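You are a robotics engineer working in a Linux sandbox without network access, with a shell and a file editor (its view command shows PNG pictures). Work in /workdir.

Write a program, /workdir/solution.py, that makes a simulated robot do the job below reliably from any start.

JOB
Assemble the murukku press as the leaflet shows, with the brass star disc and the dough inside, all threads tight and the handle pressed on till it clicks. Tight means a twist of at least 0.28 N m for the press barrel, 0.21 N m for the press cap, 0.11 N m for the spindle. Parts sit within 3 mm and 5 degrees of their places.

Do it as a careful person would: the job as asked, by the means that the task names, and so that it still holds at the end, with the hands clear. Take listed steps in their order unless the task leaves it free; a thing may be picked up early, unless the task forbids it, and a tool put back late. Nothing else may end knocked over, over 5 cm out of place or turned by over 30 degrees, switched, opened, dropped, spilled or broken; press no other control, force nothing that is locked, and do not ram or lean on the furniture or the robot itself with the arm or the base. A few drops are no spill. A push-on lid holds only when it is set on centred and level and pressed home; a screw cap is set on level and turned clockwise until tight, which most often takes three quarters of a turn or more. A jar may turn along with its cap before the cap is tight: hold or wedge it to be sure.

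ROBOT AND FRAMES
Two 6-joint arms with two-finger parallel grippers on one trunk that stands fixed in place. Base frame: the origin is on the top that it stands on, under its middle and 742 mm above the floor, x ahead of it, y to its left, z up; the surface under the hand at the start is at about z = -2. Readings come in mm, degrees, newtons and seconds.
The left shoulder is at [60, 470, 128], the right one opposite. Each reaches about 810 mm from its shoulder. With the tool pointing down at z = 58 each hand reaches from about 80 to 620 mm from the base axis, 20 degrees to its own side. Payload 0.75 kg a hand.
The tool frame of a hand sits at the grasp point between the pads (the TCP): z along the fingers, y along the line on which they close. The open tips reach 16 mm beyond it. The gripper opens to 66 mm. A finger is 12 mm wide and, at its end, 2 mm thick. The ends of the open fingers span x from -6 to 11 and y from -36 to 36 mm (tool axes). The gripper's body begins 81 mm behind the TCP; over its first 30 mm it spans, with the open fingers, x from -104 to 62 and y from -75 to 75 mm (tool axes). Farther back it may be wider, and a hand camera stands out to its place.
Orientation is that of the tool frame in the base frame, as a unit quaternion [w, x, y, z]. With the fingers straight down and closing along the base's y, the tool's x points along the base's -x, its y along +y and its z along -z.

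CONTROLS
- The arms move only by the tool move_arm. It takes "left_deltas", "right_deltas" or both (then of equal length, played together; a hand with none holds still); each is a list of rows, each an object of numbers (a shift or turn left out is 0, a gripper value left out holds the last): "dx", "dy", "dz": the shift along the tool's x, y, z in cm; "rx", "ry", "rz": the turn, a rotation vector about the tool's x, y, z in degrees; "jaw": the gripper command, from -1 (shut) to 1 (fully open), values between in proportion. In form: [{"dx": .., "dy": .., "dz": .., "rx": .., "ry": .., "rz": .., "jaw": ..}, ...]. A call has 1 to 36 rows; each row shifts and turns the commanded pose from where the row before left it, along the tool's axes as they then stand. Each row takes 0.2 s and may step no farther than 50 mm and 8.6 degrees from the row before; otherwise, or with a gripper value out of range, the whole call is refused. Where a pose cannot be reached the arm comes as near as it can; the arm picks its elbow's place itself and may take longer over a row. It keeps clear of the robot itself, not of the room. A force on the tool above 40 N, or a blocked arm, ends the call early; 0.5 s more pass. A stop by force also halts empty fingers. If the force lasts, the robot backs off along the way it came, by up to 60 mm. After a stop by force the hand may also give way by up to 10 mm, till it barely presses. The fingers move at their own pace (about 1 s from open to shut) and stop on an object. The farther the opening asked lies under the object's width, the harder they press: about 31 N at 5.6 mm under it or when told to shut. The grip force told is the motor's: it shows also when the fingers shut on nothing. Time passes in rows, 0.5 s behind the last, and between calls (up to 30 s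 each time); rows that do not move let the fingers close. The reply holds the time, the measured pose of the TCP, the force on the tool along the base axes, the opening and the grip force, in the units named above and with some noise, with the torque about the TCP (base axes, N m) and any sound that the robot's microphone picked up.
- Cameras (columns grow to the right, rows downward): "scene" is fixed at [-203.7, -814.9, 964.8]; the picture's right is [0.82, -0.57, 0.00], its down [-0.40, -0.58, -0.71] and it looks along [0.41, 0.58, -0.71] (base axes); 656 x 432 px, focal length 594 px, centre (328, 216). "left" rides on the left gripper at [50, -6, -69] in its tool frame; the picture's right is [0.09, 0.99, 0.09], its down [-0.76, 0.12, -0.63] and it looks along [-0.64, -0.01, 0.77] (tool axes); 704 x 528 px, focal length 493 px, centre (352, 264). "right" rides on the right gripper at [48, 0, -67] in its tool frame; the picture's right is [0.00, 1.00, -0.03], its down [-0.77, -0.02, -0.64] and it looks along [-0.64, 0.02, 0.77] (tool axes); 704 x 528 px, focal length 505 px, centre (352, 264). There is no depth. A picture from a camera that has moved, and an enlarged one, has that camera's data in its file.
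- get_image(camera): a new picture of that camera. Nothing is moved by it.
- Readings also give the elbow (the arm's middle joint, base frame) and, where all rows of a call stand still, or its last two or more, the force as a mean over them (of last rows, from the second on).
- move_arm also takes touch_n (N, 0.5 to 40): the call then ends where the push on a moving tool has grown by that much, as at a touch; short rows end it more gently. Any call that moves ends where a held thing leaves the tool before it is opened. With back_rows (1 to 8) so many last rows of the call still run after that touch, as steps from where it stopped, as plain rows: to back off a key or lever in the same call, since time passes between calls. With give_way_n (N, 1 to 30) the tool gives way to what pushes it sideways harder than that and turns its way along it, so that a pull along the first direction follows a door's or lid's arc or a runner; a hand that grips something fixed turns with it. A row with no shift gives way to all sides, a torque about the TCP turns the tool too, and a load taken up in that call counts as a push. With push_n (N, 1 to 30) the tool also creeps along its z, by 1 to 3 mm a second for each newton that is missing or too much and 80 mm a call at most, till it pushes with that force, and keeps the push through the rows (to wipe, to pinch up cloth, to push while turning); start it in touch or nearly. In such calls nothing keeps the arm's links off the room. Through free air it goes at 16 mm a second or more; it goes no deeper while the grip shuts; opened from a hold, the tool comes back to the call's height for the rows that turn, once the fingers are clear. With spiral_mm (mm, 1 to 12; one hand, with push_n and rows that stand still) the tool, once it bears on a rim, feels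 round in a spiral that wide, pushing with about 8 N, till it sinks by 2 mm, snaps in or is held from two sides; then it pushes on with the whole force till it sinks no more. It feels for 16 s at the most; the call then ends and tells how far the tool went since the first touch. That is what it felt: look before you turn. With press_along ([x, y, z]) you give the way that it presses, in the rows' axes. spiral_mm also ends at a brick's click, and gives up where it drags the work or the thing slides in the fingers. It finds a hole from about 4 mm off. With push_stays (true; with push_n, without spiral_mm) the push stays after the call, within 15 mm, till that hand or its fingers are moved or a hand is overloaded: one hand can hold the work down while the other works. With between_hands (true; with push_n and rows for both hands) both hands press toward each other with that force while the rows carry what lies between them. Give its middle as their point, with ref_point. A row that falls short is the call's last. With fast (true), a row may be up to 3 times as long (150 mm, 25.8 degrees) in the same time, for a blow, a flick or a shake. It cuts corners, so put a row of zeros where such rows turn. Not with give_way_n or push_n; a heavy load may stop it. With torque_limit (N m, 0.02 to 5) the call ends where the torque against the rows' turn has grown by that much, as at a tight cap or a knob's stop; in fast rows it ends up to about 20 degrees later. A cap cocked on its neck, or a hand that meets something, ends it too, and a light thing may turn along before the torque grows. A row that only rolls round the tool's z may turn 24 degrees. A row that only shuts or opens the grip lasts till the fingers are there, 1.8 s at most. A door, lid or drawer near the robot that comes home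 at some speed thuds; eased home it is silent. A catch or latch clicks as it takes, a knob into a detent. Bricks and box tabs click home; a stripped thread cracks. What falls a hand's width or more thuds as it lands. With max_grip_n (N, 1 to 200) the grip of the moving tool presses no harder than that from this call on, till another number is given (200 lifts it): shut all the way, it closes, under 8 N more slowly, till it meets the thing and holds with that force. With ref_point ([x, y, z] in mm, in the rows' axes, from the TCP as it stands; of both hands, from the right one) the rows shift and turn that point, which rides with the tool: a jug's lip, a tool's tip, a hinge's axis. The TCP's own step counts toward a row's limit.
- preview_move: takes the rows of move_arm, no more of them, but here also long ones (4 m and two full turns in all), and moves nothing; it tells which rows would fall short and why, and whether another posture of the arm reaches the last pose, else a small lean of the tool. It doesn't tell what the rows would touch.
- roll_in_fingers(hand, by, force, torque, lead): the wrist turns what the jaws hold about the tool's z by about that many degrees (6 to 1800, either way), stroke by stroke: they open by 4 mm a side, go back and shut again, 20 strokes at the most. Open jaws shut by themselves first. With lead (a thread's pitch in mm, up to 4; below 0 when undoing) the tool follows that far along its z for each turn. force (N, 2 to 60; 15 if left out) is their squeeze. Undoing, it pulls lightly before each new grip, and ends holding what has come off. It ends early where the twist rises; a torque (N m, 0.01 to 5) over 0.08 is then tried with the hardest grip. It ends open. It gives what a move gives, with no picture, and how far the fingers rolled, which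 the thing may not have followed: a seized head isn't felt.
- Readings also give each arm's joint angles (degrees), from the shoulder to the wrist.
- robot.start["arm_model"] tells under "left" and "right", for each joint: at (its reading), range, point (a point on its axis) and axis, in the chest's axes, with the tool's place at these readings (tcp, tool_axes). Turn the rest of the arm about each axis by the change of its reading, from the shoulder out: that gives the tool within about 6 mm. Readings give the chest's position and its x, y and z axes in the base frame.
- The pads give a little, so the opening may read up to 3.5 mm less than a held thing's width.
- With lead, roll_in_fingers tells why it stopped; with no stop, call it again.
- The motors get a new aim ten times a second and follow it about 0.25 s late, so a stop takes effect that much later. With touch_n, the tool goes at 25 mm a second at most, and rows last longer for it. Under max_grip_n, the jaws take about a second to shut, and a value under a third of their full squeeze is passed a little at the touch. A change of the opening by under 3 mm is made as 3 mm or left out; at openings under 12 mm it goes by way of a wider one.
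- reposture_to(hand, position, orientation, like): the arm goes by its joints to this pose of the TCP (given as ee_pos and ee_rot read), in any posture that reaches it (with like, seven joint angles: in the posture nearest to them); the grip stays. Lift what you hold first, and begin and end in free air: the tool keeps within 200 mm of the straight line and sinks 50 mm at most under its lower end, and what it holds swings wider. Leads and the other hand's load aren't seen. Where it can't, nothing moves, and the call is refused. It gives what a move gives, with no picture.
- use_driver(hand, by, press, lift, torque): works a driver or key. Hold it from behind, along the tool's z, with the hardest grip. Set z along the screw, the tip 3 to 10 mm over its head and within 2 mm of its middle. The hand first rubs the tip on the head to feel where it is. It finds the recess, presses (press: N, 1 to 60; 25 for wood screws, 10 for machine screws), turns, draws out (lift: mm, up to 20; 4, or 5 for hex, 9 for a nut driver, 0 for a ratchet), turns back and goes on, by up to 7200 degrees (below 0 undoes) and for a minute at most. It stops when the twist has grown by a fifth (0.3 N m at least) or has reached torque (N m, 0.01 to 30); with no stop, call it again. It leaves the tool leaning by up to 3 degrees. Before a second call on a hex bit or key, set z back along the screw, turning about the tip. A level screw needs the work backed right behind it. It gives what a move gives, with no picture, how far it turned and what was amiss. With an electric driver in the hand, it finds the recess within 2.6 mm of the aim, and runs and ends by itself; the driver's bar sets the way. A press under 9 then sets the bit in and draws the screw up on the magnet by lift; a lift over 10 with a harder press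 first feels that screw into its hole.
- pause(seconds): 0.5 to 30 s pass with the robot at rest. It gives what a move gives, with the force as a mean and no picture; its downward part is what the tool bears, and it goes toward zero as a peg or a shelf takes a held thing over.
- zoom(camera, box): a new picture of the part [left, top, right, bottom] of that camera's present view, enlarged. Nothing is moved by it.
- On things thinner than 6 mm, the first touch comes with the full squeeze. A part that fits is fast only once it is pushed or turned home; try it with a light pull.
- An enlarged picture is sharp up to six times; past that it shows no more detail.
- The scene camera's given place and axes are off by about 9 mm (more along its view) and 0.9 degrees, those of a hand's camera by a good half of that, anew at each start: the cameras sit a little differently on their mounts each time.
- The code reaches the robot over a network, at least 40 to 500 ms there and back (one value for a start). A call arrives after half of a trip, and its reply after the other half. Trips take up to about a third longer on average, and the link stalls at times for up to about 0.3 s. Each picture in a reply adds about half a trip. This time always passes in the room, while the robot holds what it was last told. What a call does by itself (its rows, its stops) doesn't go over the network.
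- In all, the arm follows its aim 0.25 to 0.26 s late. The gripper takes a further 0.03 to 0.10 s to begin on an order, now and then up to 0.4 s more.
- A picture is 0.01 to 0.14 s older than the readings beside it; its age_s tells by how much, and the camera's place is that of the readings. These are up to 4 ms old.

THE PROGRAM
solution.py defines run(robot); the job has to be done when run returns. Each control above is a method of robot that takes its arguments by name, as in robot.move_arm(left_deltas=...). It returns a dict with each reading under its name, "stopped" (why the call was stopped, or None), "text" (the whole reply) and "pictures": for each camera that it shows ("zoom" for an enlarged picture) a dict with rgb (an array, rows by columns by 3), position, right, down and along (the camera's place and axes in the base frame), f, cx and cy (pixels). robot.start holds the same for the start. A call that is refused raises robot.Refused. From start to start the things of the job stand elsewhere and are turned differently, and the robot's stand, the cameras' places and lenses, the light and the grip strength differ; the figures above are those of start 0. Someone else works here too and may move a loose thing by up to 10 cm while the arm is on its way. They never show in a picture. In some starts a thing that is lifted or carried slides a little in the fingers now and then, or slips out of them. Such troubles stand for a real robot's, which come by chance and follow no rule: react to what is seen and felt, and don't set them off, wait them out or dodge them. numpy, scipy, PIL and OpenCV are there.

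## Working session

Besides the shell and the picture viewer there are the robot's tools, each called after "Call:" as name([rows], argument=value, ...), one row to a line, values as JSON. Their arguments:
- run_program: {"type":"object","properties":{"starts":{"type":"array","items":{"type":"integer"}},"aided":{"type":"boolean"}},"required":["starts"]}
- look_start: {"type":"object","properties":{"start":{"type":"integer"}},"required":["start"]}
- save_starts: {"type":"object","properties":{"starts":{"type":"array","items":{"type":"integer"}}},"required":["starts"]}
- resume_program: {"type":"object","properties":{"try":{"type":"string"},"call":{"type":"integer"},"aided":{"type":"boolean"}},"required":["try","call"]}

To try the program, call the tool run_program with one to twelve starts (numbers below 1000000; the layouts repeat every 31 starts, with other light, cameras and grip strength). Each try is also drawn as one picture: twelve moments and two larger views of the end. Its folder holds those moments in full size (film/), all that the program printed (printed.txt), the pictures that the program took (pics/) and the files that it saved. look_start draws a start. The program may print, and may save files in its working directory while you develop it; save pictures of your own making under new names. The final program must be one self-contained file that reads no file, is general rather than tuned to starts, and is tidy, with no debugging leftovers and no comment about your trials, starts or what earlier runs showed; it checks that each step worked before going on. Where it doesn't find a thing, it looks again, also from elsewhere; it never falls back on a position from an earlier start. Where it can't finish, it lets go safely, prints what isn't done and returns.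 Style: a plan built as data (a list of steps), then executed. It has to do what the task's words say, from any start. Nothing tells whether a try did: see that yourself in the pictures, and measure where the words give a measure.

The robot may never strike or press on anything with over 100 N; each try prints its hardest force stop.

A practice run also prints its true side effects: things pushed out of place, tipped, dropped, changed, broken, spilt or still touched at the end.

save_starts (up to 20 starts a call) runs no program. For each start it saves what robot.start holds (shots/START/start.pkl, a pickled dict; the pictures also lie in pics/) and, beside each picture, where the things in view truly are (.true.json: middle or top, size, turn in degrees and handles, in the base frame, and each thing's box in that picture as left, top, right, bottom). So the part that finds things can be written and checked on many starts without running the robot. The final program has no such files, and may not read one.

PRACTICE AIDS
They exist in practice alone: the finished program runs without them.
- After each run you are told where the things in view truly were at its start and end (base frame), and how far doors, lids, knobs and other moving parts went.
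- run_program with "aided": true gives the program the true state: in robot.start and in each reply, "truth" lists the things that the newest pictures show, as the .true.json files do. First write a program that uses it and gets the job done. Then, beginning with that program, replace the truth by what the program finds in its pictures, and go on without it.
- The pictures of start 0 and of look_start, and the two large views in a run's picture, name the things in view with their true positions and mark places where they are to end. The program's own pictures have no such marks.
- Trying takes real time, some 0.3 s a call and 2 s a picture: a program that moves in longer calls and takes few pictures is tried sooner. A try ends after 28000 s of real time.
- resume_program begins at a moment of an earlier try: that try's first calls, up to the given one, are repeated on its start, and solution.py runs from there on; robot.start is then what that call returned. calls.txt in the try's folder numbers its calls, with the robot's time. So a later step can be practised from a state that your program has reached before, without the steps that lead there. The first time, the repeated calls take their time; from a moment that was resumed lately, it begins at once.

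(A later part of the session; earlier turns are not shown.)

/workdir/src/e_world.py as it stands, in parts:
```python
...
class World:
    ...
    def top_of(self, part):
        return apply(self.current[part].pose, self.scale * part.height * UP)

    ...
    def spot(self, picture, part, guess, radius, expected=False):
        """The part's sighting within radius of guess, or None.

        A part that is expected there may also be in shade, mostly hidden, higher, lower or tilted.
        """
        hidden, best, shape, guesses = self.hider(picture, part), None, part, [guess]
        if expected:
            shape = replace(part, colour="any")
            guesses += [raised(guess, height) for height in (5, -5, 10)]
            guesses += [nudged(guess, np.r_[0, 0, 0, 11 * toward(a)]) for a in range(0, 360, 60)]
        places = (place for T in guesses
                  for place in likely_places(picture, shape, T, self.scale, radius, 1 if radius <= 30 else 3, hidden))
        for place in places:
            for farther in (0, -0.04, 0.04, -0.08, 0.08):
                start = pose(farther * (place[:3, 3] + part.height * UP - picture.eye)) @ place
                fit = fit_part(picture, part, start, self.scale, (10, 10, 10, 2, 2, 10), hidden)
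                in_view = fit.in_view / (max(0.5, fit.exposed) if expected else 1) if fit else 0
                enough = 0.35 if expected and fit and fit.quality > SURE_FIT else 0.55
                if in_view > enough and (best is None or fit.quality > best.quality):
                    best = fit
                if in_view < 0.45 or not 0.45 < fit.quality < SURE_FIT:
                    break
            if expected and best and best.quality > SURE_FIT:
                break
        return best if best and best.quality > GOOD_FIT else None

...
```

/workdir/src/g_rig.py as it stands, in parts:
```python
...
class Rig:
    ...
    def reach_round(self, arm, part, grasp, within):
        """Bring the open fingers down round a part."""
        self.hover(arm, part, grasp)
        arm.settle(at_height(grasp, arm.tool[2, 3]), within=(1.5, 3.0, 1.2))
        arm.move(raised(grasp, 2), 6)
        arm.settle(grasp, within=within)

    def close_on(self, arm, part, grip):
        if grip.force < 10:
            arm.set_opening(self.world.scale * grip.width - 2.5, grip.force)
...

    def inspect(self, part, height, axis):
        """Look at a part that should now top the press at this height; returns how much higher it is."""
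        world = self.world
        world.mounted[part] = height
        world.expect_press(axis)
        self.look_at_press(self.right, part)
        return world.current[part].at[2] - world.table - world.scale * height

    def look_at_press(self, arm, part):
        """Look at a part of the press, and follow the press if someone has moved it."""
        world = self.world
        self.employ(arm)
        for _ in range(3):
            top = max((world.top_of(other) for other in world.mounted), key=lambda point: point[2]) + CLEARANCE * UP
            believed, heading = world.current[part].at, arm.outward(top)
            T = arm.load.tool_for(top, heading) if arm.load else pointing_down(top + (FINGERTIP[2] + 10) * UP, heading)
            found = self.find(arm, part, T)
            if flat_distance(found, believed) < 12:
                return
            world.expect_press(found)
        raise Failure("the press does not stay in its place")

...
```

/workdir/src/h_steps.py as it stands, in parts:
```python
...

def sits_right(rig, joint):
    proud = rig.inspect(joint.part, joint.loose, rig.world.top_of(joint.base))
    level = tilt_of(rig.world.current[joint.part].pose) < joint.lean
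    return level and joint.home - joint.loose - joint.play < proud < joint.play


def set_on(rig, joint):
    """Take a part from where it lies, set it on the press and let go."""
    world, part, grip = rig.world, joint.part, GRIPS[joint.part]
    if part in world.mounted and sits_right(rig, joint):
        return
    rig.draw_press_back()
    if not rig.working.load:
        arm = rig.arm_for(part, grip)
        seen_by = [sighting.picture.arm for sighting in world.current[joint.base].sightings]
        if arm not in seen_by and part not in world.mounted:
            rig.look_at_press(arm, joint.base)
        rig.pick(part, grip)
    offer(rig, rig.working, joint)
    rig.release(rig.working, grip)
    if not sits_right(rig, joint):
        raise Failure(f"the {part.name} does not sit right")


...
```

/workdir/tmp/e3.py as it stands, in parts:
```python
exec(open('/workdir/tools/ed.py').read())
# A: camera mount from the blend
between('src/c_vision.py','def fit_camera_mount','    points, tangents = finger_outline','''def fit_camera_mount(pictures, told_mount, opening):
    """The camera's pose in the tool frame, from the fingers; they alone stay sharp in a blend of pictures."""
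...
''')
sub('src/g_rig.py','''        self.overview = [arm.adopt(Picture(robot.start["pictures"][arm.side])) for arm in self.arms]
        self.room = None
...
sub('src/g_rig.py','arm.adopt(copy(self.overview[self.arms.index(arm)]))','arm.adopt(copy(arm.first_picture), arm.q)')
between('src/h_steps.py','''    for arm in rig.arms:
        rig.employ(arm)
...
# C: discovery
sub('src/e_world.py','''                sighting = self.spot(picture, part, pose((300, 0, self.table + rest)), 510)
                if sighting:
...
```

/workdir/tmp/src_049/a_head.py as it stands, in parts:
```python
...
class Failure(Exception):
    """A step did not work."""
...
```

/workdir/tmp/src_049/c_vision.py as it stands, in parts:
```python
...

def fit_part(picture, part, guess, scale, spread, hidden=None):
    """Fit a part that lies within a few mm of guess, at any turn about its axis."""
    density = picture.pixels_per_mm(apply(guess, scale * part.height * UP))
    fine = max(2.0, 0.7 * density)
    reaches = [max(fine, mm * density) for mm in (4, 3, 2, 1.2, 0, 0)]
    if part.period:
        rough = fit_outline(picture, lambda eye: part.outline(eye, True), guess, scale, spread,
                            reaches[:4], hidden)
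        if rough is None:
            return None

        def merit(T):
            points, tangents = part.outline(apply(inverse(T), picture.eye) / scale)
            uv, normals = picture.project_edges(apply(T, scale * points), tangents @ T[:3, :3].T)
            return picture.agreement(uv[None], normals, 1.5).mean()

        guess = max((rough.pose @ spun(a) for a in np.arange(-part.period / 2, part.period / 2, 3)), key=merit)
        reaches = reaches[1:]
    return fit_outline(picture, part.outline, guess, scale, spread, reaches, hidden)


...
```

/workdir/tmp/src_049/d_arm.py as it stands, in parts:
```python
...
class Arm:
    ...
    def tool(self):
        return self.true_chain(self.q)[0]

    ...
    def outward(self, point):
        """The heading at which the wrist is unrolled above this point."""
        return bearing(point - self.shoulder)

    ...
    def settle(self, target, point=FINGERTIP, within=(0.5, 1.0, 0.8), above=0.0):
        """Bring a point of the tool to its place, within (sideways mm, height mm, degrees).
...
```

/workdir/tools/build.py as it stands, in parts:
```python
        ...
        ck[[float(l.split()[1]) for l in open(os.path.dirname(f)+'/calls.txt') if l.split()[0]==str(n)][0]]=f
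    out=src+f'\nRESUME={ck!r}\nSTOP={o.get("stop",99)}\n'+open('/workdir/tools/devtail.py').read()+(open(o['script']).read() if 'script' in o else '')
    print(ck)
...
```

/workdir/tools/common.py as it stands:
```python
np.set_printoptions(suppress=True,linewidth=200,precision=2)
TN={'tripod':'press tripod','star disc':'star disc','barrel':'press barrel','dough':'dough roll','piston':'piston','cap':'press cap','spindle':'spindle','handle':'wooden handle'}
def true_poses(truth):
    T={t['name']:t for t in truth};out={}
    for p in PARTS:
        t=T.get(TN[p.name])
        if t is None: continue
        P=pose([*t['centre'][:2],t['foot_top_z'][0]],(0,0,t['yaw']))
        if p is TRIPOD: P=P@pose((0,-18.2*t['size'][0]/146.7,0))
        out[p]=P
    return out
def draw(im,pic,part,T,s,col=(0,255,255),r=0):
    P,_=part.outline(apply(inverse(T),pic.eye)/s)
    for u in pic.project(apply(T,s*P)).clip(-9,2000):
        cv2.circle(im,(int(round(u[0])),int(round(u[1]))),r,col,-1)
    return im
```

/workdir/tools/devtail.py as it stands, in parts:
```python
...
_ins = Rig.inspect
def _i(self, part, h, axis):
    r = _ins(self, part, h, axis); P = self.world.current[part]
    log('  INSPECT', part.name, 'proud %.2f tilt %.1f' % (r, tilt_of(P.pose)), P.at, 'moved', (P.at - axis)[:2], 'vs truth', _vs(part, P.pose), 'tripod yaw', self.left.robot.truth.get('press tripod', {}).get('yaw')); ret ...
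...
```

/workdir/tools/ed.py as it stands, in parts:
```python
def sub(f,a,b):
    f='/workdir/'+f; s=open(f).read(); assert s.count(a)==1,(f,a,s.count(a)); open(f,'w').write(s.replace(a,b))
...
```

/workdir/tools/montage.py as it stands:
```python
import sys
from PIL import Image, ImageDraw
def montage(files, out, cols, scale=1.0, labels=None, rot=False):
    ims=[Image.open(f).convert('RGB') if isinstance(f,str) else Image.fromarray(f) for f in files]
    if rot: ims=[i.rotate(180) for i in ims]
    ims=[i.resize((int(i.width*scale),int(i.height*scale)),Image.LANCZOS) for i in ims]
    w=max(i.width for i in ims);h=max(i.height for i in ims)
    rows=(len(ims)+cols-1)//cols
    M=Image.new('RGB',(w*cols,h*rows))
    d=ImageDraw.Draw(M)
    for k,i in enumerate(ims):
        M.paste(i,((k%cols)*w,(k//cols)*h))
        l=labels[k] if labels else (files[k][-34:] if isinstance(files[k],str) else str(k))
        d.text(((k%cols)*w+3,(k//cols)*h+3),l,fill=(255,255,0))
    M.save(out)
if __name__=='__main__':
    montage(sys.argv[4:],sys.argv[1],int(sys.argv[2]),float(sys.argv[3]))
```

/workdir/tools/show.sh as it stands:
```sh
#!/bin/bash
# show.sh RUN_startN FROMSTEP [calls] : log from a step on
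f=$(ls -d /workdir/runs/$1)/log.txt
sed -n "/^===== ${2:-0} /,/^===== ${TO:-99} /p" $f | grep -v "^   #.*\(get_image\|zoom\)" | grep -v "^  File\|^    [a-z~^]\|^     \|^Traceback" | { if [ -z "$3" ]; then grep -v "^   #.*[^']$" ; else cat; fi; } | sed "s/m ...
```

View /workdir/tmp/m.png

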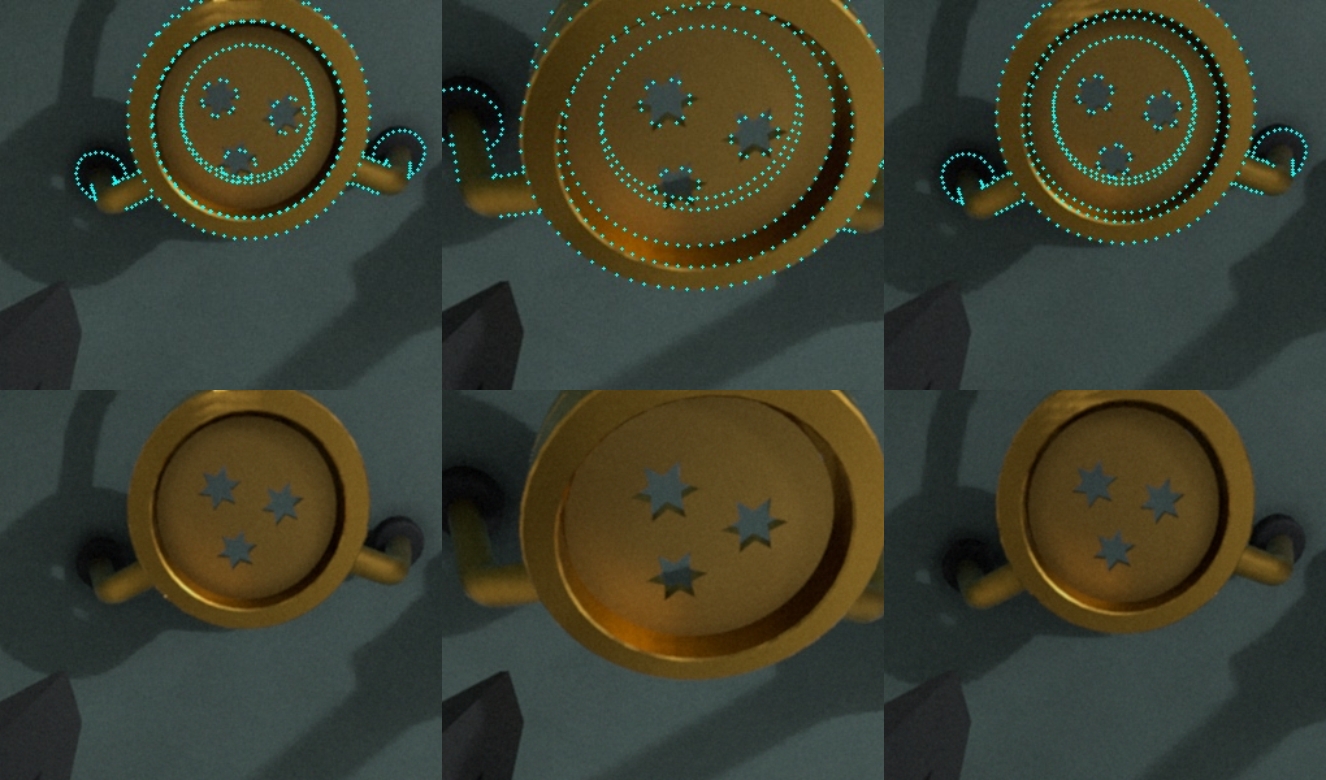

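```bash
cd /workdir && W=165 TO=4 tools/show.sh 050_start30 3 c | head -50; cat tools/lib.py
```

```text
===== 3 set the barrel into the ring
 #90 t227 mv 16} p[281.2, -337.2, 209.0] F[2.0, 2.4, -7.7] M[0.16, -.31, .02] o19.0 g0.0 
 #91 t234 mv 28} p[133.0, -68.2, 130.5] F[-.9, 9.6, -.4] M[0.32, -.01, -.03] o66.0 g0.0 
 seen tripod:0.89/1.0 star disc:0.97/0.8 | cost 254.8 s 1.057 table -.8 new [] .6s
 #93 t236 mv 2, 'max_grip_n': 200.0} p[133.0, -68.2, 130.5] F[-2.7, 13.7, -1.7] M[0.26, -.05, .0] o66.0 g0.0 
 #94 t241 mv 17} p[262.8, 185.2, 142.0] F[6.3, -10.9, 1.1] M[0.05, -.08, .03] o66.0 g0.1 
 seen barrel:0.97/0.9 | cost 257.9 s 1.057 table -.9 new [] .4s
 #96 t244 mv 8} p[317.3, 155.6, 133.1] F[-8.5, 10.9, -2.6] M[0.01, .08, .0] o66.0 g0.3 
 #98 t245 mv 2} p[319.1, 153.8, 133.4] F[-10.1, 11.0, -4.1] M[-.18, -.08, .0] o66.0 g0.1 
 settled 1 calls, miss [-. -.83 .31 -.19 -.17 -.04]
 #99 t247 mv 9} p[320.0, 153.9, 93.3] F[1.5, -3.3, 6.1] M[0.33, .18, -.05] o66.0 g0.1 
 #100 t248 mv 2} p[320.0, 154.1, 91.6] F[0.1, -2.0, 6.0] M[0.14, .06, -.02] o66.0 g0.2 
 settled 1 calls, miss [0.09 -.57 .49 -.03 .04 .1 ]
 #101 t250 mv 2, 'max_grip_n': 200.0} p[320.0, 154.1, 91.5] F[-1.1, -.3, 3.5] M[-.25, -.33, -.01] o58.8 g29.7 
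 #102 t255 mv 21} p[231.7, -11.3, 142.7] F[0.9, -3.8, 1.3] M[0.08, -.03, -.01] o0.0 g21.6 STOP:stopped in row 16 (left hand): the held thing left the tool; the comma
!! set the barrel into the ring: stopped in row 16 (left hand): the held thing left the tool; the commanded pose is now the measured one
 #103 t256 mv 2} p[232.7, -11.0, 142.4] F[1.3, -.3, 1.4] M[0.29, .19, -.05] o0.0 g21.4 
 #104 t262 mv 24} p[282.2, 323.3, 211.2] F[6.6, -4.6, -.9] M[-.15, -.33, .02] o0.0 g21.4 
 #105 t263 mv 2, 'max_grip_n': 200.0} p[281.4, -337.0, 209.2] F[-4.5, -1.4, -2.3] M[0.07, -.25, .01] o65.6 g0.0 
 #106 t269 mv 22} p[252.0, -50.7, 118.0] F[-6.8, -13.8, -1.5] M[-.18, .0, .09] o65.6 g0.0 
 seen barrel:0.94/1.0 | cost 257.2 s 1.057 table -.9 new [] .4s
 #108 t272 mv 6} p[239.0, -10.2, 114.3] F[-7.1, -15.3, -2.7] M[-.08, .2, .03] o65.6 g0.0 
 settled 0 calls, miss [0.09 1.17 -.01 -.12 -.07 .15]
 #110 t274 mv 9} p[237.9, -10.4, 78.8] F[1.3, 3.2, 6.0] M[-.35, .08, .11] o65.6 g0.1 
 #111 t275 mv 2} p[238.4, -11.4, 76.2] F[-.4, 2.4, 4.7] M[0.08, -.01, -.03] o65.6 g0.0 
 settled 1 calls, miss [-.1 .31 .43 -.09 -.03 .06]
 #112 t277 mv 2, 'max_grip_n': 200.0} p[238.3, -11.5, 76.0] F[-1.3, -2.1, 4.1] M[0.42, -.25, -.13] o58.2 g30.2 
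 #113 t284 mv 29} p[231.1, -170.9, 236.2] F[4.0, 8.0, -5.0] M[0.2, -.26, -.01] o58.2 g30.5 
 LOAD barrel foot [25.5 -.05 78.76] lean [-19.23 .02] moved [0.03 .03 .02] q .99 .99 2 vs truth (([-1.29, 4.59, -.15]), 1)
 seen tripod:0.95/0.8 | cost 259.0 s 1.057 table -.8 new [] .5s
 #115 t289 mv 14} p[146.2, -89.2, 171.6] F[-1.6, -14.4, -7.1] M[-.38, .17, -.04] o58.2 g29.9 
 LOAD barrel foot [25.55 -.11 78.69] lean [-19.25 .07] moved [0.05 -.06 -.08] q 1.0 1.0 2 vs truth (([-2.6 , 3.52, -.45]), 1)
 #117 t290 mv 4} p[145.7, -86.8, 167.1] F[0.7, 2.5, 2.9] M[-.38, -.03, -.03] o58.2 g29.7 
 #118 t291 mv 2} p[145.3, -86.8, 166.3] F[-.6, .9, 3.3] M[-.13, -.13, .01] o58.2 g29.9 
 #119 t292 mv 2} p[145.2, -87.4, 164.4] F[-1.1, -.2, .9] M[-.17, -.12, -.02] o58.2 g29.4 
 #120 t294 mv 2} p[146.0, -88.2, 163.9] F[-2.2, -4.0, -2.6] M[0.29, -.17, -.01] o58.2 g29.4 
 #121 t295 mv 2} p[146.0, -87.4, 165.6] F[-3.0, -14.2, -9.4] M[0.33, .08, -.04] o58.2 g29.3 
 settled 4 calls, miss [-.11 .57 7.02 -.03 .16 .17]
 LOAD barrel foot [25.5 -.22 78.63] lean [-19.26 .16] moved [-.05 -.11 -.06] q 1.0 1.0 2 vs truth (([-2.71, 3.69, -.29]), 0)
 DRIFT [0. .] [0.9] offset [-. .57 7.1 ]
 #123 t298 mv 10} p[146.1, -86.5, 158.6] F[-3.1, -8.3, 5.0] M[-.22, -.41, -.02] o58.0 g29.4 
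 DIP 9.2 [-. -.48 -7.06]
 LOAD barrel foot [24.95 -.23 78.99] lean [-18.63 .16] moved [-.55 -.01 .37] q .96 .98 2 vs truth (([-2.63, 3.09, -.53]), 0)
 DRIFT [0. .] [0.93] offset [0.13 .71 -.13]
 #125 t299 mv 2, 'max_grip_n': 200.0} p[146.3, -86.4, 154.8] F[-.8, -2.6, 2.0] M[-.35, .0, -.04] o66.0 g0.1 
 #126 t300 mv 2} p[145.5, -86.5, 154.6] F[-.9, -4.3, -6.1] M[0.14, -.13, .02] o66.0 g0.1 
 #127 t304 mv 11} p[147.7, -85.5, 208.3] F[-3.3, -17.0, -7.3] M[0.29, -.13, .02] o66.0 g0.0 
 seen tripod:0.78/0.6 barrel:0.98/1.0 | cost 261.9 s 1.057 table -.9 new [] 1.4s
 INSPECT barrel proud .79 tilt .8 [141.61 -84.18 79.71] moved [0.37 -1.26] vs truth (([-1.72, 2.35, -.3 ]), 0) tripod yaw 36.0
== checkpoint s3 128 real 467 s
import os
os.environ['OMP_NUM_THREADS']='1';os.environ['OPENBLAS_NUM_THREADS']='1'
import sys,glob,pickle,time,json
sys.path.insert(0,'/workdir/tools')
from montage import montage
for _f in sorted(glob.glob('/workdir/src/[a-j]_*.py')): exec(compile(open(_f).read(),_f,'exec'))
exec(open('/workdir/tools/common.py').read())
```

```bash
cd /workdir && python - <<'E'
exec(open('tools/ed.py').read())
f='src/c_vision.py'
sub(f,'''def fit_part(picture, part, guess, scale, spread, hidden=None):
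    """Fit a part that lies within a few mm of guess, at any turn about its axis."""''','''def fit_part(picture, part, guess, scale, spread, hidden=None, within=4.0):
    """Fit a part that lies within so many mm of guess, at any turn about its axis."""''')
sub(f,"[max(fine, mm * density) for mm in (4, 3, 2, 1.2, 0, 0)]","[max(fine, share * within * density) for share in (1, 0.75, 0.5, 0.3, 0, 0)]")
f='src/e_world.py'
sub(f,'''                fit = fit_part(picture, part, start, self.scale, (10, 10, 10, 2, 2, 10), hidden)
''','''                fits = [fit_part(picture, part, start, self.scale, (10, 10, 10, 2, 2, 10), hidden, within)
                        for within in ((4, 1) if expected and not farther else (4,))]
                fit = max(fits, key=lambda fit: fit.quality if fit else 0)
''')
f='src/g_rig.py'
sub(f,'''        arm.settle(grasp, within=within)
''','''        arm.settle(grasp, within=within)
        if arm.tool[2, 3] > grasp[2, 3] + 4:
            raise Failure(f"the fingers do not get round the {part.name}")
''')
sub(f,'''    def inspect(self, part, height, axis):''','''    def inspect(self, part, height, axis, turn=0):''')
sub(f,"        self.look_at_press(self.right, part)\n","        self.look_at_press(self.right, part, turn)\n")
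sub(f,"    def look_at_press(self, arm, part):","    def look_at_press(self, arm, part, turn=0):")
sub(f,"world.current[part].at, arm.outward(top)\n","world.current[part].at, arm.outward(top) + turn\n")
f='src/h_steps.py'
sub(f,'''def sits_right(rig, joint):
    proud = rig.inspect(joint.part, joint.loose, rig.world.top_of(joint.base))''','''def sits_right(rig, joint, turn=0):
    """Whether the part is seen to sit on its base, with the camera turned by so much."""
    proud = rig.inspect(joint.part, joint.loose, rig.world.top_of(joint.base), turn)''')
sub(f,"    if part in world.mounted and sits_right(rig, joint):","    if part in world.mounted and sits_right(rig, joint, turn=50):")
sub('tools/devtail.py','''def _i(self, part, h, axis):
    r = _ins(self, part, h, axis)''','''def _i(self, part, h, axis, *a):
    r = _ins(self, part, h, axis, *a)''')
E
python tools/build.py dev; rm -rf runs/04[3-7]_*
```

```text
{}
```

Call:
run_program(starts=[39,40,41,42,43,44,45,46,47,48,49,50], aided=true)

```text
start 39: the program ran to its end; ended at 952 s after 541 calls; force stops 0; side effects: none; picture: runs/051_start39/film.png
truly, at the start (base frame, mm): press tripod middle [334.0, 96.0, 30.0], turned 104.0 degrees; star disc middle [353.0, 327.0, 5.0], turned 85.0 degrees; dough roll middle [470.0, 410.0, 24.0], turned -126.0 degrees; piston middle [213.0, -194.0, 8.0], turned -56.0 degrees; press barrel middle [471.0, 342.0, 37.0], turned 137.0 degrees; press cap middle [374.0, -242.0, 9.0], turned 13.0 degrees; spindle middle [350.0, -328.0, 44.0], turned -20.0 degrees; wooden handle middle [233.0, -275.0, 5.0], turned -166.0 degrees; napkin middle [250.0, -510.0, 15.0], its own corners [[253.0, -492.0, -7.0], [226.0, -608.0, 1.0], [260.0, -629.0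, -7.0], [341.0, -405.0, -7.0]], 30% lying open; spindle tray middle [292.0, -259.0, 9.0], turned -104.0 degrees; noodle disc middle [351.0, 418.0, 5.0], turned -89.0 degrees; disc tray middle [418.0, 372.0, -2.0], turned -89.0 degrees
truly, at the end (base frame, mm): press tripod middle [158.0, -88.0, 30.0], turned 135.0 degrees; dough roll middle [171.0, -77.0, 87.0], turned 157.0 degrees; press barrel middle [170.0, -76.0, 100.0], turned 169.0 degrees; press cap middle [170.0, -76.0, 148.0], turned 177.0 degrees; spindle middle [170.0, -76.0, 186.0], turned 37.0 degrees; wooden handle middle [170.0, -76.0, 230.0], turned -105.0 degrees; spindle tray middle [292.0, -259.0, 9.0], turned -104.0 degrees; noodle disc middle [351.0, 418.0, 5.0], turned -89.0 degrees; disc tray middle [418.0, 372.0, -2.0], turned -89.0 degrees; napkin middle [250.0, -510.0, 15.0], its own corners [[253.0, -492.0, -7.0], [226.0, -608.0, 1.0], [260.0, -629.0, -7.0], [341.0, -405.0, -7.0]], 30% lying open
stand the tripod within reach: stopped in row 10 (left hand): the held thing left the tool; the commanded pose is now the measured
ok 541 calls; real 1363 s

start 40: the program ran to its end; ended at 1152 s after 639 calls; force stops 0; side effects: none; picture: runs/051_start40/film.png
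truly, at the start (base frame, mm): press tripod middle [281.0, -25.0, 29.0], turned -16.0 degrees; star disc middle [197.0, 200.0, 5.0], turned -103.0 degrees; dough roll middle [305.0, 332.0, 24.0], turned -70.0 degrees; piston middle [250.0, -293.0, 7.0], turned -179.0 degrees; press barrel middle [340.0, 217.0, 36.0], turned -135.0 degrees; press cap middle [407.0, -269.0, 9.0], turned -142.0 degrees; spindle middle [453.0, -348.0, 43.0], turned -84.0 degrees; wooden handle middle [303.0, -391.0, 4.0], turned 176.0 degrees; disc tray middle [262.0, 255.0, -2.0], turned -83.0 degrees; noodle disc middle [183.0, 297.0, 5.0], turned -83.0 degrees; murukku press leaflet middle [574.0, 34.0, 124.0], turned -82.0 degrees; spindle tray middle [350.0, -318.0, 8.0], turned -75.0 degrees
truly, at the end (base frame, mm): press tripod middle [168.0, -78.0, 29.0], turned -28.0 degrees; dough roll middle [162.0, -95.0, 84.0], turned -119.0 degrees; piston middle [160.0, -94.0, 122.0], turned -157.0 degrees; press barrel middle [160.0, -94.0, 99.0], turned -86.0 degrees; press cap middle [160.0, -94.0, 146.0], turned -32.0 degrees; spindle middle [160.0, -94.0, 181.0], turned 112.0 degrees; wooden handle middle [160.0, -94.0, 225.0], turned -104.0 degrees; spindle tray middle [350.0, -318.0, 8.0], turned -75.0 degrees; noodle disc middle [183.0, 297.0, 5.0], turned -83.0 degrees; disc tray middle [262.0, 255.0, -2.0], turned -83.0 degrees; napkin middle [361.0, -593.0, 15.0], its own corners [[360.0, -575.0, -8.0], [362.0, -694.0, 0.0], [401.0, -705.0, -8.0], [423.0, -469.0, -8.0]], 30% lying open; murukku press leaflet middle [574.0, 34.0, 124.0], turned -82.0 degrees
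lay the star disc into the ring: the press has been moved
set the cap on the barrel: the cap does not find its place on the barrel
ok 639 calls; real 1676 s

start 41: the program ran to its end; ended at 1042 s after 568 calls; force stops 0; side effects: none; picture: runs/051_start41/film.png
truly, at the start (base frame, mm): press tripod middle [306.0, 5.0, 35.0], turned 115.0 degrees; star disc middle [252.0, 248.0, 12.0], turned -79.0 degrees; dough roll middle [382.0, 349.0, 31.0], turned 20.0 degrees; piston middle [217.0, -220.0, 14.0], turned -57.0 degrees; press barrel middle [389.0, 207.0, 43.0], turned -29.0 degrees; press cap middle [386.0, -245.0, 15.0], turned 38.0 degrees; spindle middle [374.0, -330.0, 49.0], turned -63.0 degrees; wooden handle middle [260.0, -333.0, 11.0], turned 180.0 degrees; disc tray middle [331.0, 290.0, 5.0], turned -98.0 degrees; murukku press leaflet middle [573.0, 61.0, 131.0], turned -94.0 degrees; spindle tray middle [298.0, -281.0, 15.0], turned -99.0 degrees; noodle disc middle [266.0, 353.0, 12.0], turned -98.0 degrees
truly, at the end (base frame, mm): press tripod middle [141.0, -90.0, 35.0], turned 103.0 degrees; dough roll middle [156.0, -86.0, 91.0], turned -65.0 degrees; piston middle [158.0, -87.0, 129.0], turned -62.0 degrees; press barrel middle [158.0, -86.0, 105.0], turned 17.0 degrees; press cap middle [158.0, -86.0, 152.0], turned -75.0 degrees; spindle middle [158.0, -86.0, 187.0], turned 37.0 degrees; wooden handle middle [158.0, -86.0, 230.0], turned -104.0 degrees; noodle disc middle [266.0, 353.0, 12.0], turned -98.0 degrees; spindle tray middle [297.0, -282.0, 15.0], turned -100.0 degrees; disc tray middle [331.0, 290.0, 5.0], turned -98.0 degrees; napkin middle [252.0, -527.0, 22.0], its own corners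 [[254.0, -509.0, -1.0], [234.0, -626.0, 7.0], [269.0, -645.0, -1.0], [337.0, -417.0, -1.0]], 30% lying open; murukku press leaflet middle [573.0, 61.0, 131.0], turned -94.0 degrees
set the cap on the barrel: the cap does not find its place on the barrel
set the cap on the barrel: the cap does not find its place on the barrel
ok 568 calls; real 1499 s

start 42: the program ran to its end; ended at 1298 s after 674 calls; force stops 0; side effects: none; picture: runs/051_start42/film.png
truly, at the start (base frame, mm): press tripod middle [350.0, -57.0, 35.0], turned 19.0 degrees; star disc middle [300.0, 204.0, 6.0], turned -98.0 degrees; dough roll middle [421.0, 277.0, 28.0], turned -72.0 degrees; piston middle [271.0, -246.0, 11.0], turned 24.0 degrees; press barrel middle [431.0, 201.0, 43.0], turned -139.0 degrees; press cap middle [404.0, -296.0, 12.0], turned -122.0 degrees; spindle middle [402.0, -374.0, 51.0], turned 129.0 degrees; wooden handle middle [274.0, -373.0, 7.0], turned -24.0 degrees; disc tray middle [376.0, 244.0, -1.0], turned -101.0 degrees; noodle disc middle [319.0, 305.0, 6.0], turned -101.0 degrees; murukku press leaflet middle [620.0, 16.0, 126.0], turned -98.0 degrees; spindle tray middle [323.0, -319.0, 12.0], turned -102.0 degrees
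truly, at the end (base frame, mm): press tripod middle [145.0, -76.0, 35.0], turned 14.0 degrees; dough roll middle [152.0, -96.0, 99.0], turned -126.0 degrees; piston middle [150.0, -95.0, 143.0], turned 54.0 degrees; press barrel middle [150.0, -95.0, 114.0], turned -82.0 degrees; press cap middle [150.0, -95.0, 167.0], turned 62.0 degrees; spindle middle [150.0, -95.0, 209.0], turned -130.0 degrees; wooden handle middle [150.0, -95.0, 258.0], turned 76.0 degrees; noodle disc middle [319.0, 305.0, 6.0], turned -101.0 degrees; spindle tray middle [323.0, -319.0, 12.0], turned -102.0 degrees; disc tray middle [376.0, 244.0, -1.0], turned -101.0 degrees; napkin middle [239.0, -606.0, 16.0], its own corners [[243.0, -587.0, -6.0], [214.0, -703.0, 2.0], [247.0, -724.0, -6.0], [333.0, -502.0, -6.0]], 30% lying open
set the barrel into the ring: the barrel does not sit right
put the dough into the barrel: stopped in row 6 (left hand): the held thing left the tool; the commanded pose is now the measured 
set the cap on the barrel: the cap does not sit right
ok 674 calls; real 1851 s

start 43: the program ran to its end; ended at 988 s after 570 calls; force stops 0; side effects: none; picture: runs/051_start43/film.png
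truly, at the start (base frame, mm): press tripod middle [406.0, 44.0, 36.0], turned -127.0 degrees; star disc middle [313.0, 280.0, 9.0], turned 77.0 degrees; dough roll middle [421.0, 394.0, 30.0], turned 55.0 degrees; piston middle [232.0, -154.0, 12.0], turned -141.0 degrees; press barrel middle [451.0, 279.0, 45.0], turned -77.0 degrees; press cap middle [389.0, -188.0, 14.0], turned 20.0 degrees; spindle middle [317.0, -328.0, 52.0], turned 53.0 degrees; wooden handle middle [225.0, -264.0, 9.0], turned 170.0 degrees; spindle tray middle [284.0, -228.0, 13.0], turned -114.0 degrees; disc tray middle [376.0, 329.0, 1.0], turned -87.0 degrees; noodle disc middle [305.0, 376.0, 9.0], turned -87.0 degrees; murukku press leaflet middle [618.0, 8.0, 128.0], turned -96.0 degrees
truly, at the end (base frame, mm): press tripod middle [135.0, -98.0, 36.0], turned 173.0 degrees; star disc middle [136.0, -78.0, 68.0], turned 33.0 degrees; dough roll middle [135.0, -76.0, 99.0], turned 45.0 degrees; piston middle [138.0, -78.0, 142.0], turned -111.0 degrees; press barrel middle [137.0, -78.0, 115.0], turned -23.0 degrees; press cap middle [137.0, -78.0, 168.0], turned 166.0 degrees; spindle middle [137.0, -78.0, 208.0], turned 150.0 degrees; wooden handle middle [137.0, -78.0, 257.0], turned -102.0 degrees; noodle disc middle [305.0, 376.0, 9.0], turned -87.0 degrees; spindle tray middle [284.0, -228.0, 13.0], turned -114.0 degrees; disc tray middle [376.0, 329.0, 1.0], turned -87.0 degrees; napkin middle [256.0, -523.0, 18.0], its own corners [[260.0, -505.0, -5.0], [233.0, -621.0, 3.0], [268.0, -642.0, -5.0], [347.0, -417.0, -5.0]], 30% lying open
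put the dough into the barrel: the dough has been moved
ok 570 calls; real 1437 s

start 44: the program ran to its end; ended at 868 s after 399 calls; force stops 0; side effects: none; picture: runs/051_start44/film.png
truly, at the start (base frame, mm): press tripod middle [275.0, -9.0, 33.0], turned 40.0 degrees; star disc middle [166.0, 196.0, 9.0], turned -47.0 degrees; dough roll middle [239.0, 350.0, 28.0], turned -180.0 degrees; piston middle [270.0, -245.0, 11.0], turned 151.0 degrees; press barrel middle [292.0, 246.0, 41.0], turned 127.0 degrees; press cap middle [384.0, -234.0, 12.0], turned 89.0 degrees; spindle middle [425.0, -329.0, 47.0], turned 2.0 degrees; wooden handle middle [311.0, -331.0, 8.0], turned -143.0 degrees; spindle tray middle [345.0, -284.0, 12.0], turned -83.0 degrees; murukku press leaflet middle [518.0, 121.0, 127.0], turned -80.0 degrees; disc tray middle [213.0, 270.0, 1.0], turned -72.0 degrees; noodle disc middle [130.0, 299.0, 9.0], turned -72.0 degrees
truly, at the end (base frame, mm): press tripod middle [159.0, -65.0, 33.0], turned 13.0 degrees; dough roll middle [162.0, -83.0, 92.0], turned -131.0 degrees; piston middle [164.0, -82.0, 133.0], turned 170.0 degrees; press barrel middle [163.0, -83.0, 106.0], turned -26.0 degrees; press cap middle [384.0, -234.0, 12.0], turned 89.0 degrees; spindle middle [425.0, -329.0, 47.0], turned 2.0 degrees; wooden handle middle [311.0, -331.0, 8.0], turned -143.0 degrees; spindle tray middle [345.0, -284.0, 12.0], turned -83.0 degrees; disc tray middle [213.0, 270.0, 1.0], turned -72.0 degrees; noodle disc middle [130.0, 299.0, 9.0], turned -72.0 degrees; napkin middle [382.0, -538.0, 18.0], its own corners [[379.0, -520.0, -5.0], [393.0, -638.0, 3.0], [432.0, -646.0, -5.0], [432.0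, -408.0, -5.0]], 30% lying open; murukku press leaflet middle [518.0, 121.0, 127.0], turned -80.0 degrees
lay the piston on the dough: stopped in row 13 (right hand): the held thing left the tool; the commanded pose is now the measured 
lay the piston on the dough: the piston is not to be seen
lay the piston on the dough: the piston is not to be seen
lay the piston on the dough: the piston is not to be seen
lay the piston on the dough: the piston is not to be seen
lay the piston on the dough: the piston is not to be seen
Not done: lay the piston on the dough

start 45: the program ran to its end; ended at 1113 s after 681 calls; force stops 0; side effects: press tray left was pushed out of place; picture: runs/051_start45/film.png
truly, at the start (base frame, mm): press tripod middle [292.0, 0.0, 39.0], turned 85.0 degrees; star disc middle [242.0, 236.0, 12.0], turned 115.0 degrees; dough roll middle [343.0, 349.0, 33.0], turned 94.0 degrees; piston middle [229.0, -277.0, 16.0], turned -59.0 degrees; press barrel middle [382.0, 221.0, 47.0], turned 105.0 degrees; press cap middle [368.0, -256.0, 17.0], turned 38.0 degrees; spindle middle [394.0, -378.0, 54.0], turned 140.0 degrees; wooden handle middle [289.0, -363.0, 13.0], turned -35.0 degrees; murukku press leaflet middle [589.0, -55.0, 132.0], turned -94.0 degrees; disc tray middle [312.0, 288.0, 5.0], turned -85.0 degrees; noodle disc middle [235.0, 332.0, 12.0], turned -85.0 degrees; spindle tray middle [318.0, -320.0, 17.0], turned -91.0 degrees
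truly, at the end (base frame, mm): press tripod middle [156.0, -73.0, 39.0], turned 24.0 degrees; dough roll middle [163.0, -90.0, 100.0], turned 35.0 degrees; press barrel middle [163.0, -90.0, 114.0], turned 61.0 degrees; press cap middle [163.0, -90.0, 165.0], turned 144.0 degrees; spindle middle [163.0, -90.0, 204.0], turned -58.0 degrees; wooden handle middle [163.0, -90.0, 252.0], turned 74.0 degrees; spindle tray middle [318.0, -320.0, 17.0], turned -91.0 degrees; noodle disc middle [207.0, 214.0, 12.0], turned -122.0 degrees; disc tray middle [243.0, 133.0, 5.0], turned -122.0 degrees; napkin middle [271.0, -606.0, 22.0], its own corners [[273.0, -588.0, 0.0], [255.0, -706.0, 7.0], [291.0, -724.0, 0.0], [355.0, -495.0, 0.0]], 30% lying open; murukku press leaflet middle [589.0, -55.0, 132.0], turned -94.0 degrees
set the barrel into the ring: stopped in row 20 (left hand): the held thing left the tool; the commanded pose is now the measured 
lay the piston on the dough: the fingers have missed the piston
lay the piston on the dough: stopped in row 7 (right hand): the held thing left the tool; the commanded pose is now the measured o
set the handle on the spindle: stopped in row 10 (right hand): the held thing left the tool; the commanded pose is now the measure
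set the handle on the spindle: stopped in row 13 (right hand): the held thing left the tool; the commanded pose is now the measure
ok 681 calls; real 1521 s

start 46: the program ran to its end; ended at 958 s after 525 calls; force stops 0; side effects: none; picture: runs/051_start46/film.png
truly, at the start (base frame, mm): press tripod middle [353.0, -91.0, 28.0], turned 41.0 degrees; star disc middle [271.0, 166.0, 5.0], turned -69.0 degrees; dough roll middle [356.0, 295.0, 23.0], turned 139.0 degrees; piston middle [248.0, -306.0, 7.0], turned -13.0 degrees; press barrel middle [381.0, 208.0, 36.0], turned -159.0 degrees; press cap middle [382.0, -337.0, 8.0], turned 164.0 degrees; spindle middle [370.0, -404.0, 42.0], turned -76.0 degrees; wooden handle middle [294.0, -395.0, 4.0], turned -84.0 degrees; disc tray middle [326.0, 227.0, -3.0], turned -79.0 degrees; noodle disc middle [251.0, 267.0, 5.0], turned -79.0 degrees; spindle tray middle [326.0, -363.0, 8.0], turned -102.0 degrees; murukku press leaflet middle [587.0, -66.0, 124.0], turned -89.0 degrees
truly, at the end (base frame, mm): press tripod middle [177.0, -65.0, 28.0], turned -9.0 degrees; dough roll middle [177.0, -82.0, 84.0], turned 97.0 degrees; press barrel middle [174.0, -82.0, 97.0], turned 60.0 degrees; press cap middle [174.0, -82.0, 143.0], turned -106.0 degrees; spindle middle [174.0, -82.0, 180.0], turned -22.0 degrees; wooden handle middle [174.0, -82.0, 223.0], turned -106.0 degrees; noodle disc middle [252.0, 269.0, 5.0], turned -80.0 degrees; spindle tray middle [326.0, -363.0, 8.0], turned -102.0 degrees; disc tray middle [327.0, 228.0, -3.0], turned -80.0 degrees; napkin middle [303.0, -629.0, 14.0], its own corners [[304.0, -610.0, -8.0], [294.0, -729.0, 0.0], [331.0, -744.0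, -8.0], [378.0, -511.0, -8.0]], 30% lying open; murukku press leaflet middle [587.0, -66.0, 124.0], turned -89.0 degrees
ok 525 calls; real 1397 s

start 47: the program ran to its end; ended at 1042 s after 603 calls; force stops 0; side effects: none; picture: runs/051_start47/film.png
truly, at the start (base frame, mm): press tripod middle [312.0, 29.0, 35.0], turned -8.0 degrees; star disc middle [212.0, 238.0, 10.0], turned 90.0 degrees; dough roll middle [369.0, 322.0, 30.0], turned 106.0 degrees; piston middle [253.0, -260.0, 12.0], turned 133.0 degrees; press barrel middle [367.0, 221.0, 44.0], turned -47.0 degrees; press cap middle [403.0, -250.0, 14.0], turned 100.0 degrees; spindle middle [396.0, -343.0, 51.0], turned 91.0 degrees; wooden handle middle [271.0, -352.0, 9.0], turned 35.0 degrees; disc tray middle [288.0, 278.0, 2.0], turned -93.0 degrees; murukku press leaflet middle [579.0, 12.0, 128.0], turned -85.0 degrees; noodle disc middle [216.0, 330.0, 10.0], turned -93.0 degrees; spindle tray middle [338.0, -293.0, 13.0], turned -83.0 degrees
truly, at the end (base frame, mm): press tripod middle [156.0, -68.0, 35.0], turned -1.0 degrees; dough roll middle [155.0, -89.0, 97.0], turned 57.0 degrees; piston middle [155.0, -87.0, 139.0], turned 174.0 degrees; press barrel middle [155.0, -86.0, 111.0], turned 67.0 degrees; press cap middle [155.0, -86.0, 163.0], turned -76.0 degrees; spindle middle [155.0, -86.0, 203.0], turned -8.0 degrees; wooden handle middle [155.0, -86.0, 251.0], turned 74.0 degrees; noodle disc middle [216.0, 330.0, 10.0], turned -93.0 degrees; disc tray middle [288.0, 278.0, 2.0], turned -93.0 degrees; spindle tray middle [338.0, -293.0, 13.0], turned -83.0 degrees; napkin middle [327.0, -579.0, 18.0], its own corners [[327.0, -560.0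, -4.0], [323.0, -679.0, 4.0], [361.0, -693.0, -4.0], [395.0, -457.0, -4.0]], 30% lying open
set the cap on the barrel: the cap does not sit right
set the cap on the barrel: the cap does not sit right
ok 603 calls; real 1522 s

start 48: the program ran to its end; ended at 949 s after 458 calls; force stops 0; side effects: none; picture: runs/051_start48/film.png
truly, at the start (base frame, mm): press tripod middle [216.0, -23.0, 33.0], turned 43.0 degrees; star disc middle [172.0, 233.0, 6.0], turned -88.0 degrees; dough roll middle [296.0, 330.0, 27.0], turned -138.0 degrees; piston middle [202.0, -261.0, 10.0], turned 134.0 degrees; press barrel middle [317.0, 225.0, 41.0], turned -109.0 degrees; press cap middle [377.0, -212.0, 11.0], turned -105.0 degrees; spindle middle [395.0, -330.0, 48.0], turned -157.0 degrees; wooden handle middle [247.0, -360.0, 6.0], turned 49.0 degrees; murukku press leaflet middle [539.0, -3.0, 125.0], turned -86.0 degrees; disc tray middle [246.0, 275.0, -1.0], turned -90.0 degrees; noodle disc middle [175.0, 322.0, 6.0], turned -90.0 degrees; spindle tray middle [305.0, -295.0, 11.0], turned -75.0 degrees
truly, at the end (base frame, mm): press tripod middle [151.0, -60.0, 33.0], turned 3.0 degrees; dough roll middle [150.0, -79.0, 96.0], turned 117.0 degrees; press barrel middle [152.0, -79.0, 110.0], turned -100.0 degrees; press cap middle [152.0, -79.0, 161.0], turned -65.0 degrees; spindle middle [151.0, -79.0, 202.0], turned 141.0 degrees; wooden handle middle [245.0, -360.0, 6.0], turned 49.0 degrees; spindle tray middle [303.0, -295.0, 11.0], turned -75.0 degrees; disc tray middle [246.0, 275.0, -1.0], turned -90.0 degrees; noodle disc middle [175.0, 322.0, 6.0], turned -90.0 degrees; napkin middle [334.0, -606.0, 16.0],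 its own corners [[333.0, -588.0, -7.0], [335.0, -707.0, 1.0], [373.0, -719.0, -7.0], [397.0, -482.0, -7.0]], 30% lying open; murukku press leaflet middle [539.0, -3.0, 125.0], turned -86.0 degrees
screw the spindle tight: the spindle has been moved
screw the spindle tight: the spindle has been moved
screw the spindle tight: the spindle has been moved
screw the spindle tight: the spindle has been moved
screw the spindle tight: the spindle has been moved
screw the spindle tight: the spindle has been moved
Not done: screw the spindle tight

start 49: the program ran to its end; ended at 927 s after 565 calls; force stops 0; side effects: none; picture: runs/051_start49/film.png
truly, at the start (base frame, mm): press tripod middle [286.0, -121.0, 32.0], turned -176.0 degrees; star disc middle [116.0, 183.0, 8.0], turned 91.0 degrees; dough roll middle [204.0, 312.0, 27.0], turned 168.0 degrees; piston middle [239.0, -333.0, 11.0], turned -60.0 degrees; press barrel middle [260.0, 198.0, 40.0], turned 86.0 degrees; press cap middle [398.0, -322.0, 12.0], turned 176.0 degrees; spindle middle [383.0, -409.0, 46.0], turned -87.0 degrees; wooden handle middle [278.0, -422.0, 8.0], turned 126.0 degrees; murukku press leaflet middle [532.0, -44.0, 128.0], turned -81.0 degrees; disc tray middle [170.0, 247.0, 1.0], turned -77.0 degrees; spindle tray middle [326.0, -375.0, 12.0], turned -84.0 degrees; noodle disc middle [96.0, 280.0, 8.0], turned -77.0 degrees
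truly, at the end (base frame, mm): press tripod middle [177.0, -96.0, 32.0], turned -130.0 degrees; dough roll middle [164.0, -84.0, 89.0], turned 165.0 degrees; press barrel middle [164.0, -85.0, 102.0], turned -58.0 degrees; press cap middle [164.0, -85.0, 149.0], turned 132.0 degrees; spindle middle [164.0, -85.0, 187.0], turned -78.0 degrees; wooden handle middle [164.0, -85.0, 231.0], turned -105.0 degrees; spindle tray middle [326.0, -375.0, 12.0], turned -84.0 degrees; disc tray middle [170.0, 247.0, 1.0], turned -77.0 degrees; noodle disc middle [96.0, 280.0, 8.0], turned -77.0 degrees; napkin middle [340.0, -632.0, 18.0], its own corners [[338.0, -613.0, -4.0], [347.0, -732.0, 4.0], [386.0, -742.0, -4.0], [395.0, -504.0, -4.0]], 30% lying open; murukku press leaflet middle [532.0, -44.0, 128.0], turned -81.0 degrees
put the dough into the barrel: the fingers have missed the dough
ok 565 calls; real 1328 s

start 50: the program ran to its end; ended at 922 s after 562 calls; force stops 0; side effects: none; picture: runs/051_start50/film.png
truly, at the start (base frame, mm): press tripod middle [358.0, -22.0, 27.0], turned 108.0 degrees; star disc middle [188.0, 195.0, 5.0], turned 137.0 degrees; dough roll middle [250.0, 343.0, 23.0], turned -16.0 degrees; piston middle [230.0, -297.0, 6.0], turned 20.0 degrees; press barrel middle [291.0, 263.0, 35.0], turned -161.0 degrees; press cap middle [364.0, -287.0, 7.0], turned 85.0 degrees; spindle middle [358.0, -379.0, 41.0], turned 19.0 degrees; wooden handle middle [246.0, -388.0, 3.0], turned 136.0 degrees; disc tray middle [223.0, 265.0, -3.0], turned -63.0 degrees; noodle disc middle [144.0, 279.0, 5.0], turned -63.0 degrees; murukku press leaflet middle [549.0, 24.0, 124.0], turned -84.0 degrees; spindle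 tray middle [305.0, -330.0, 7.0], turned -83.0 degrees
truly, at the end (base frame, mm): press tripod middle [157.0, -85.0, 27.0], turned 131.0 degrees; dough roll middle [171.0, -76.0, 82.0], turned -168.0 degrees; press barrel middle [170.0, -74.0, 96.0], turned -61.0 degrees; press cap middle [170.0, -74.0, 143.0], turned -37.0 degrees; spindle middle [170.0, -74.0, 177.0], turned 160.0 degrees; wooden handle middle [170.0, -74.0, 221.0], turned -109.0 degrees; spindle tray middle [305.0, -330.0, 7.0], turned -83.0 degrees; disc tray middle [223.0, 265.0, -3.0], turned -63.0 degrees; noodle disc middle [144.0, 279.0, 5.0], turned -63.0 degrees; napkin middle [341.0, -606.0, 14.0], its own corners [[340.0, -587.0, -9.0], [342.0, -706.0, -1.0], [380.0, -718.0, -9.0], [404.0, -481.0, -9.0]], 30% lying open; murukku press leaflet middle [549.0, 24.0, 124.0], turned -84.0 degrees
screw the barrel tight: the barrel has been moved
ok 562 calls; real 1343 s
```

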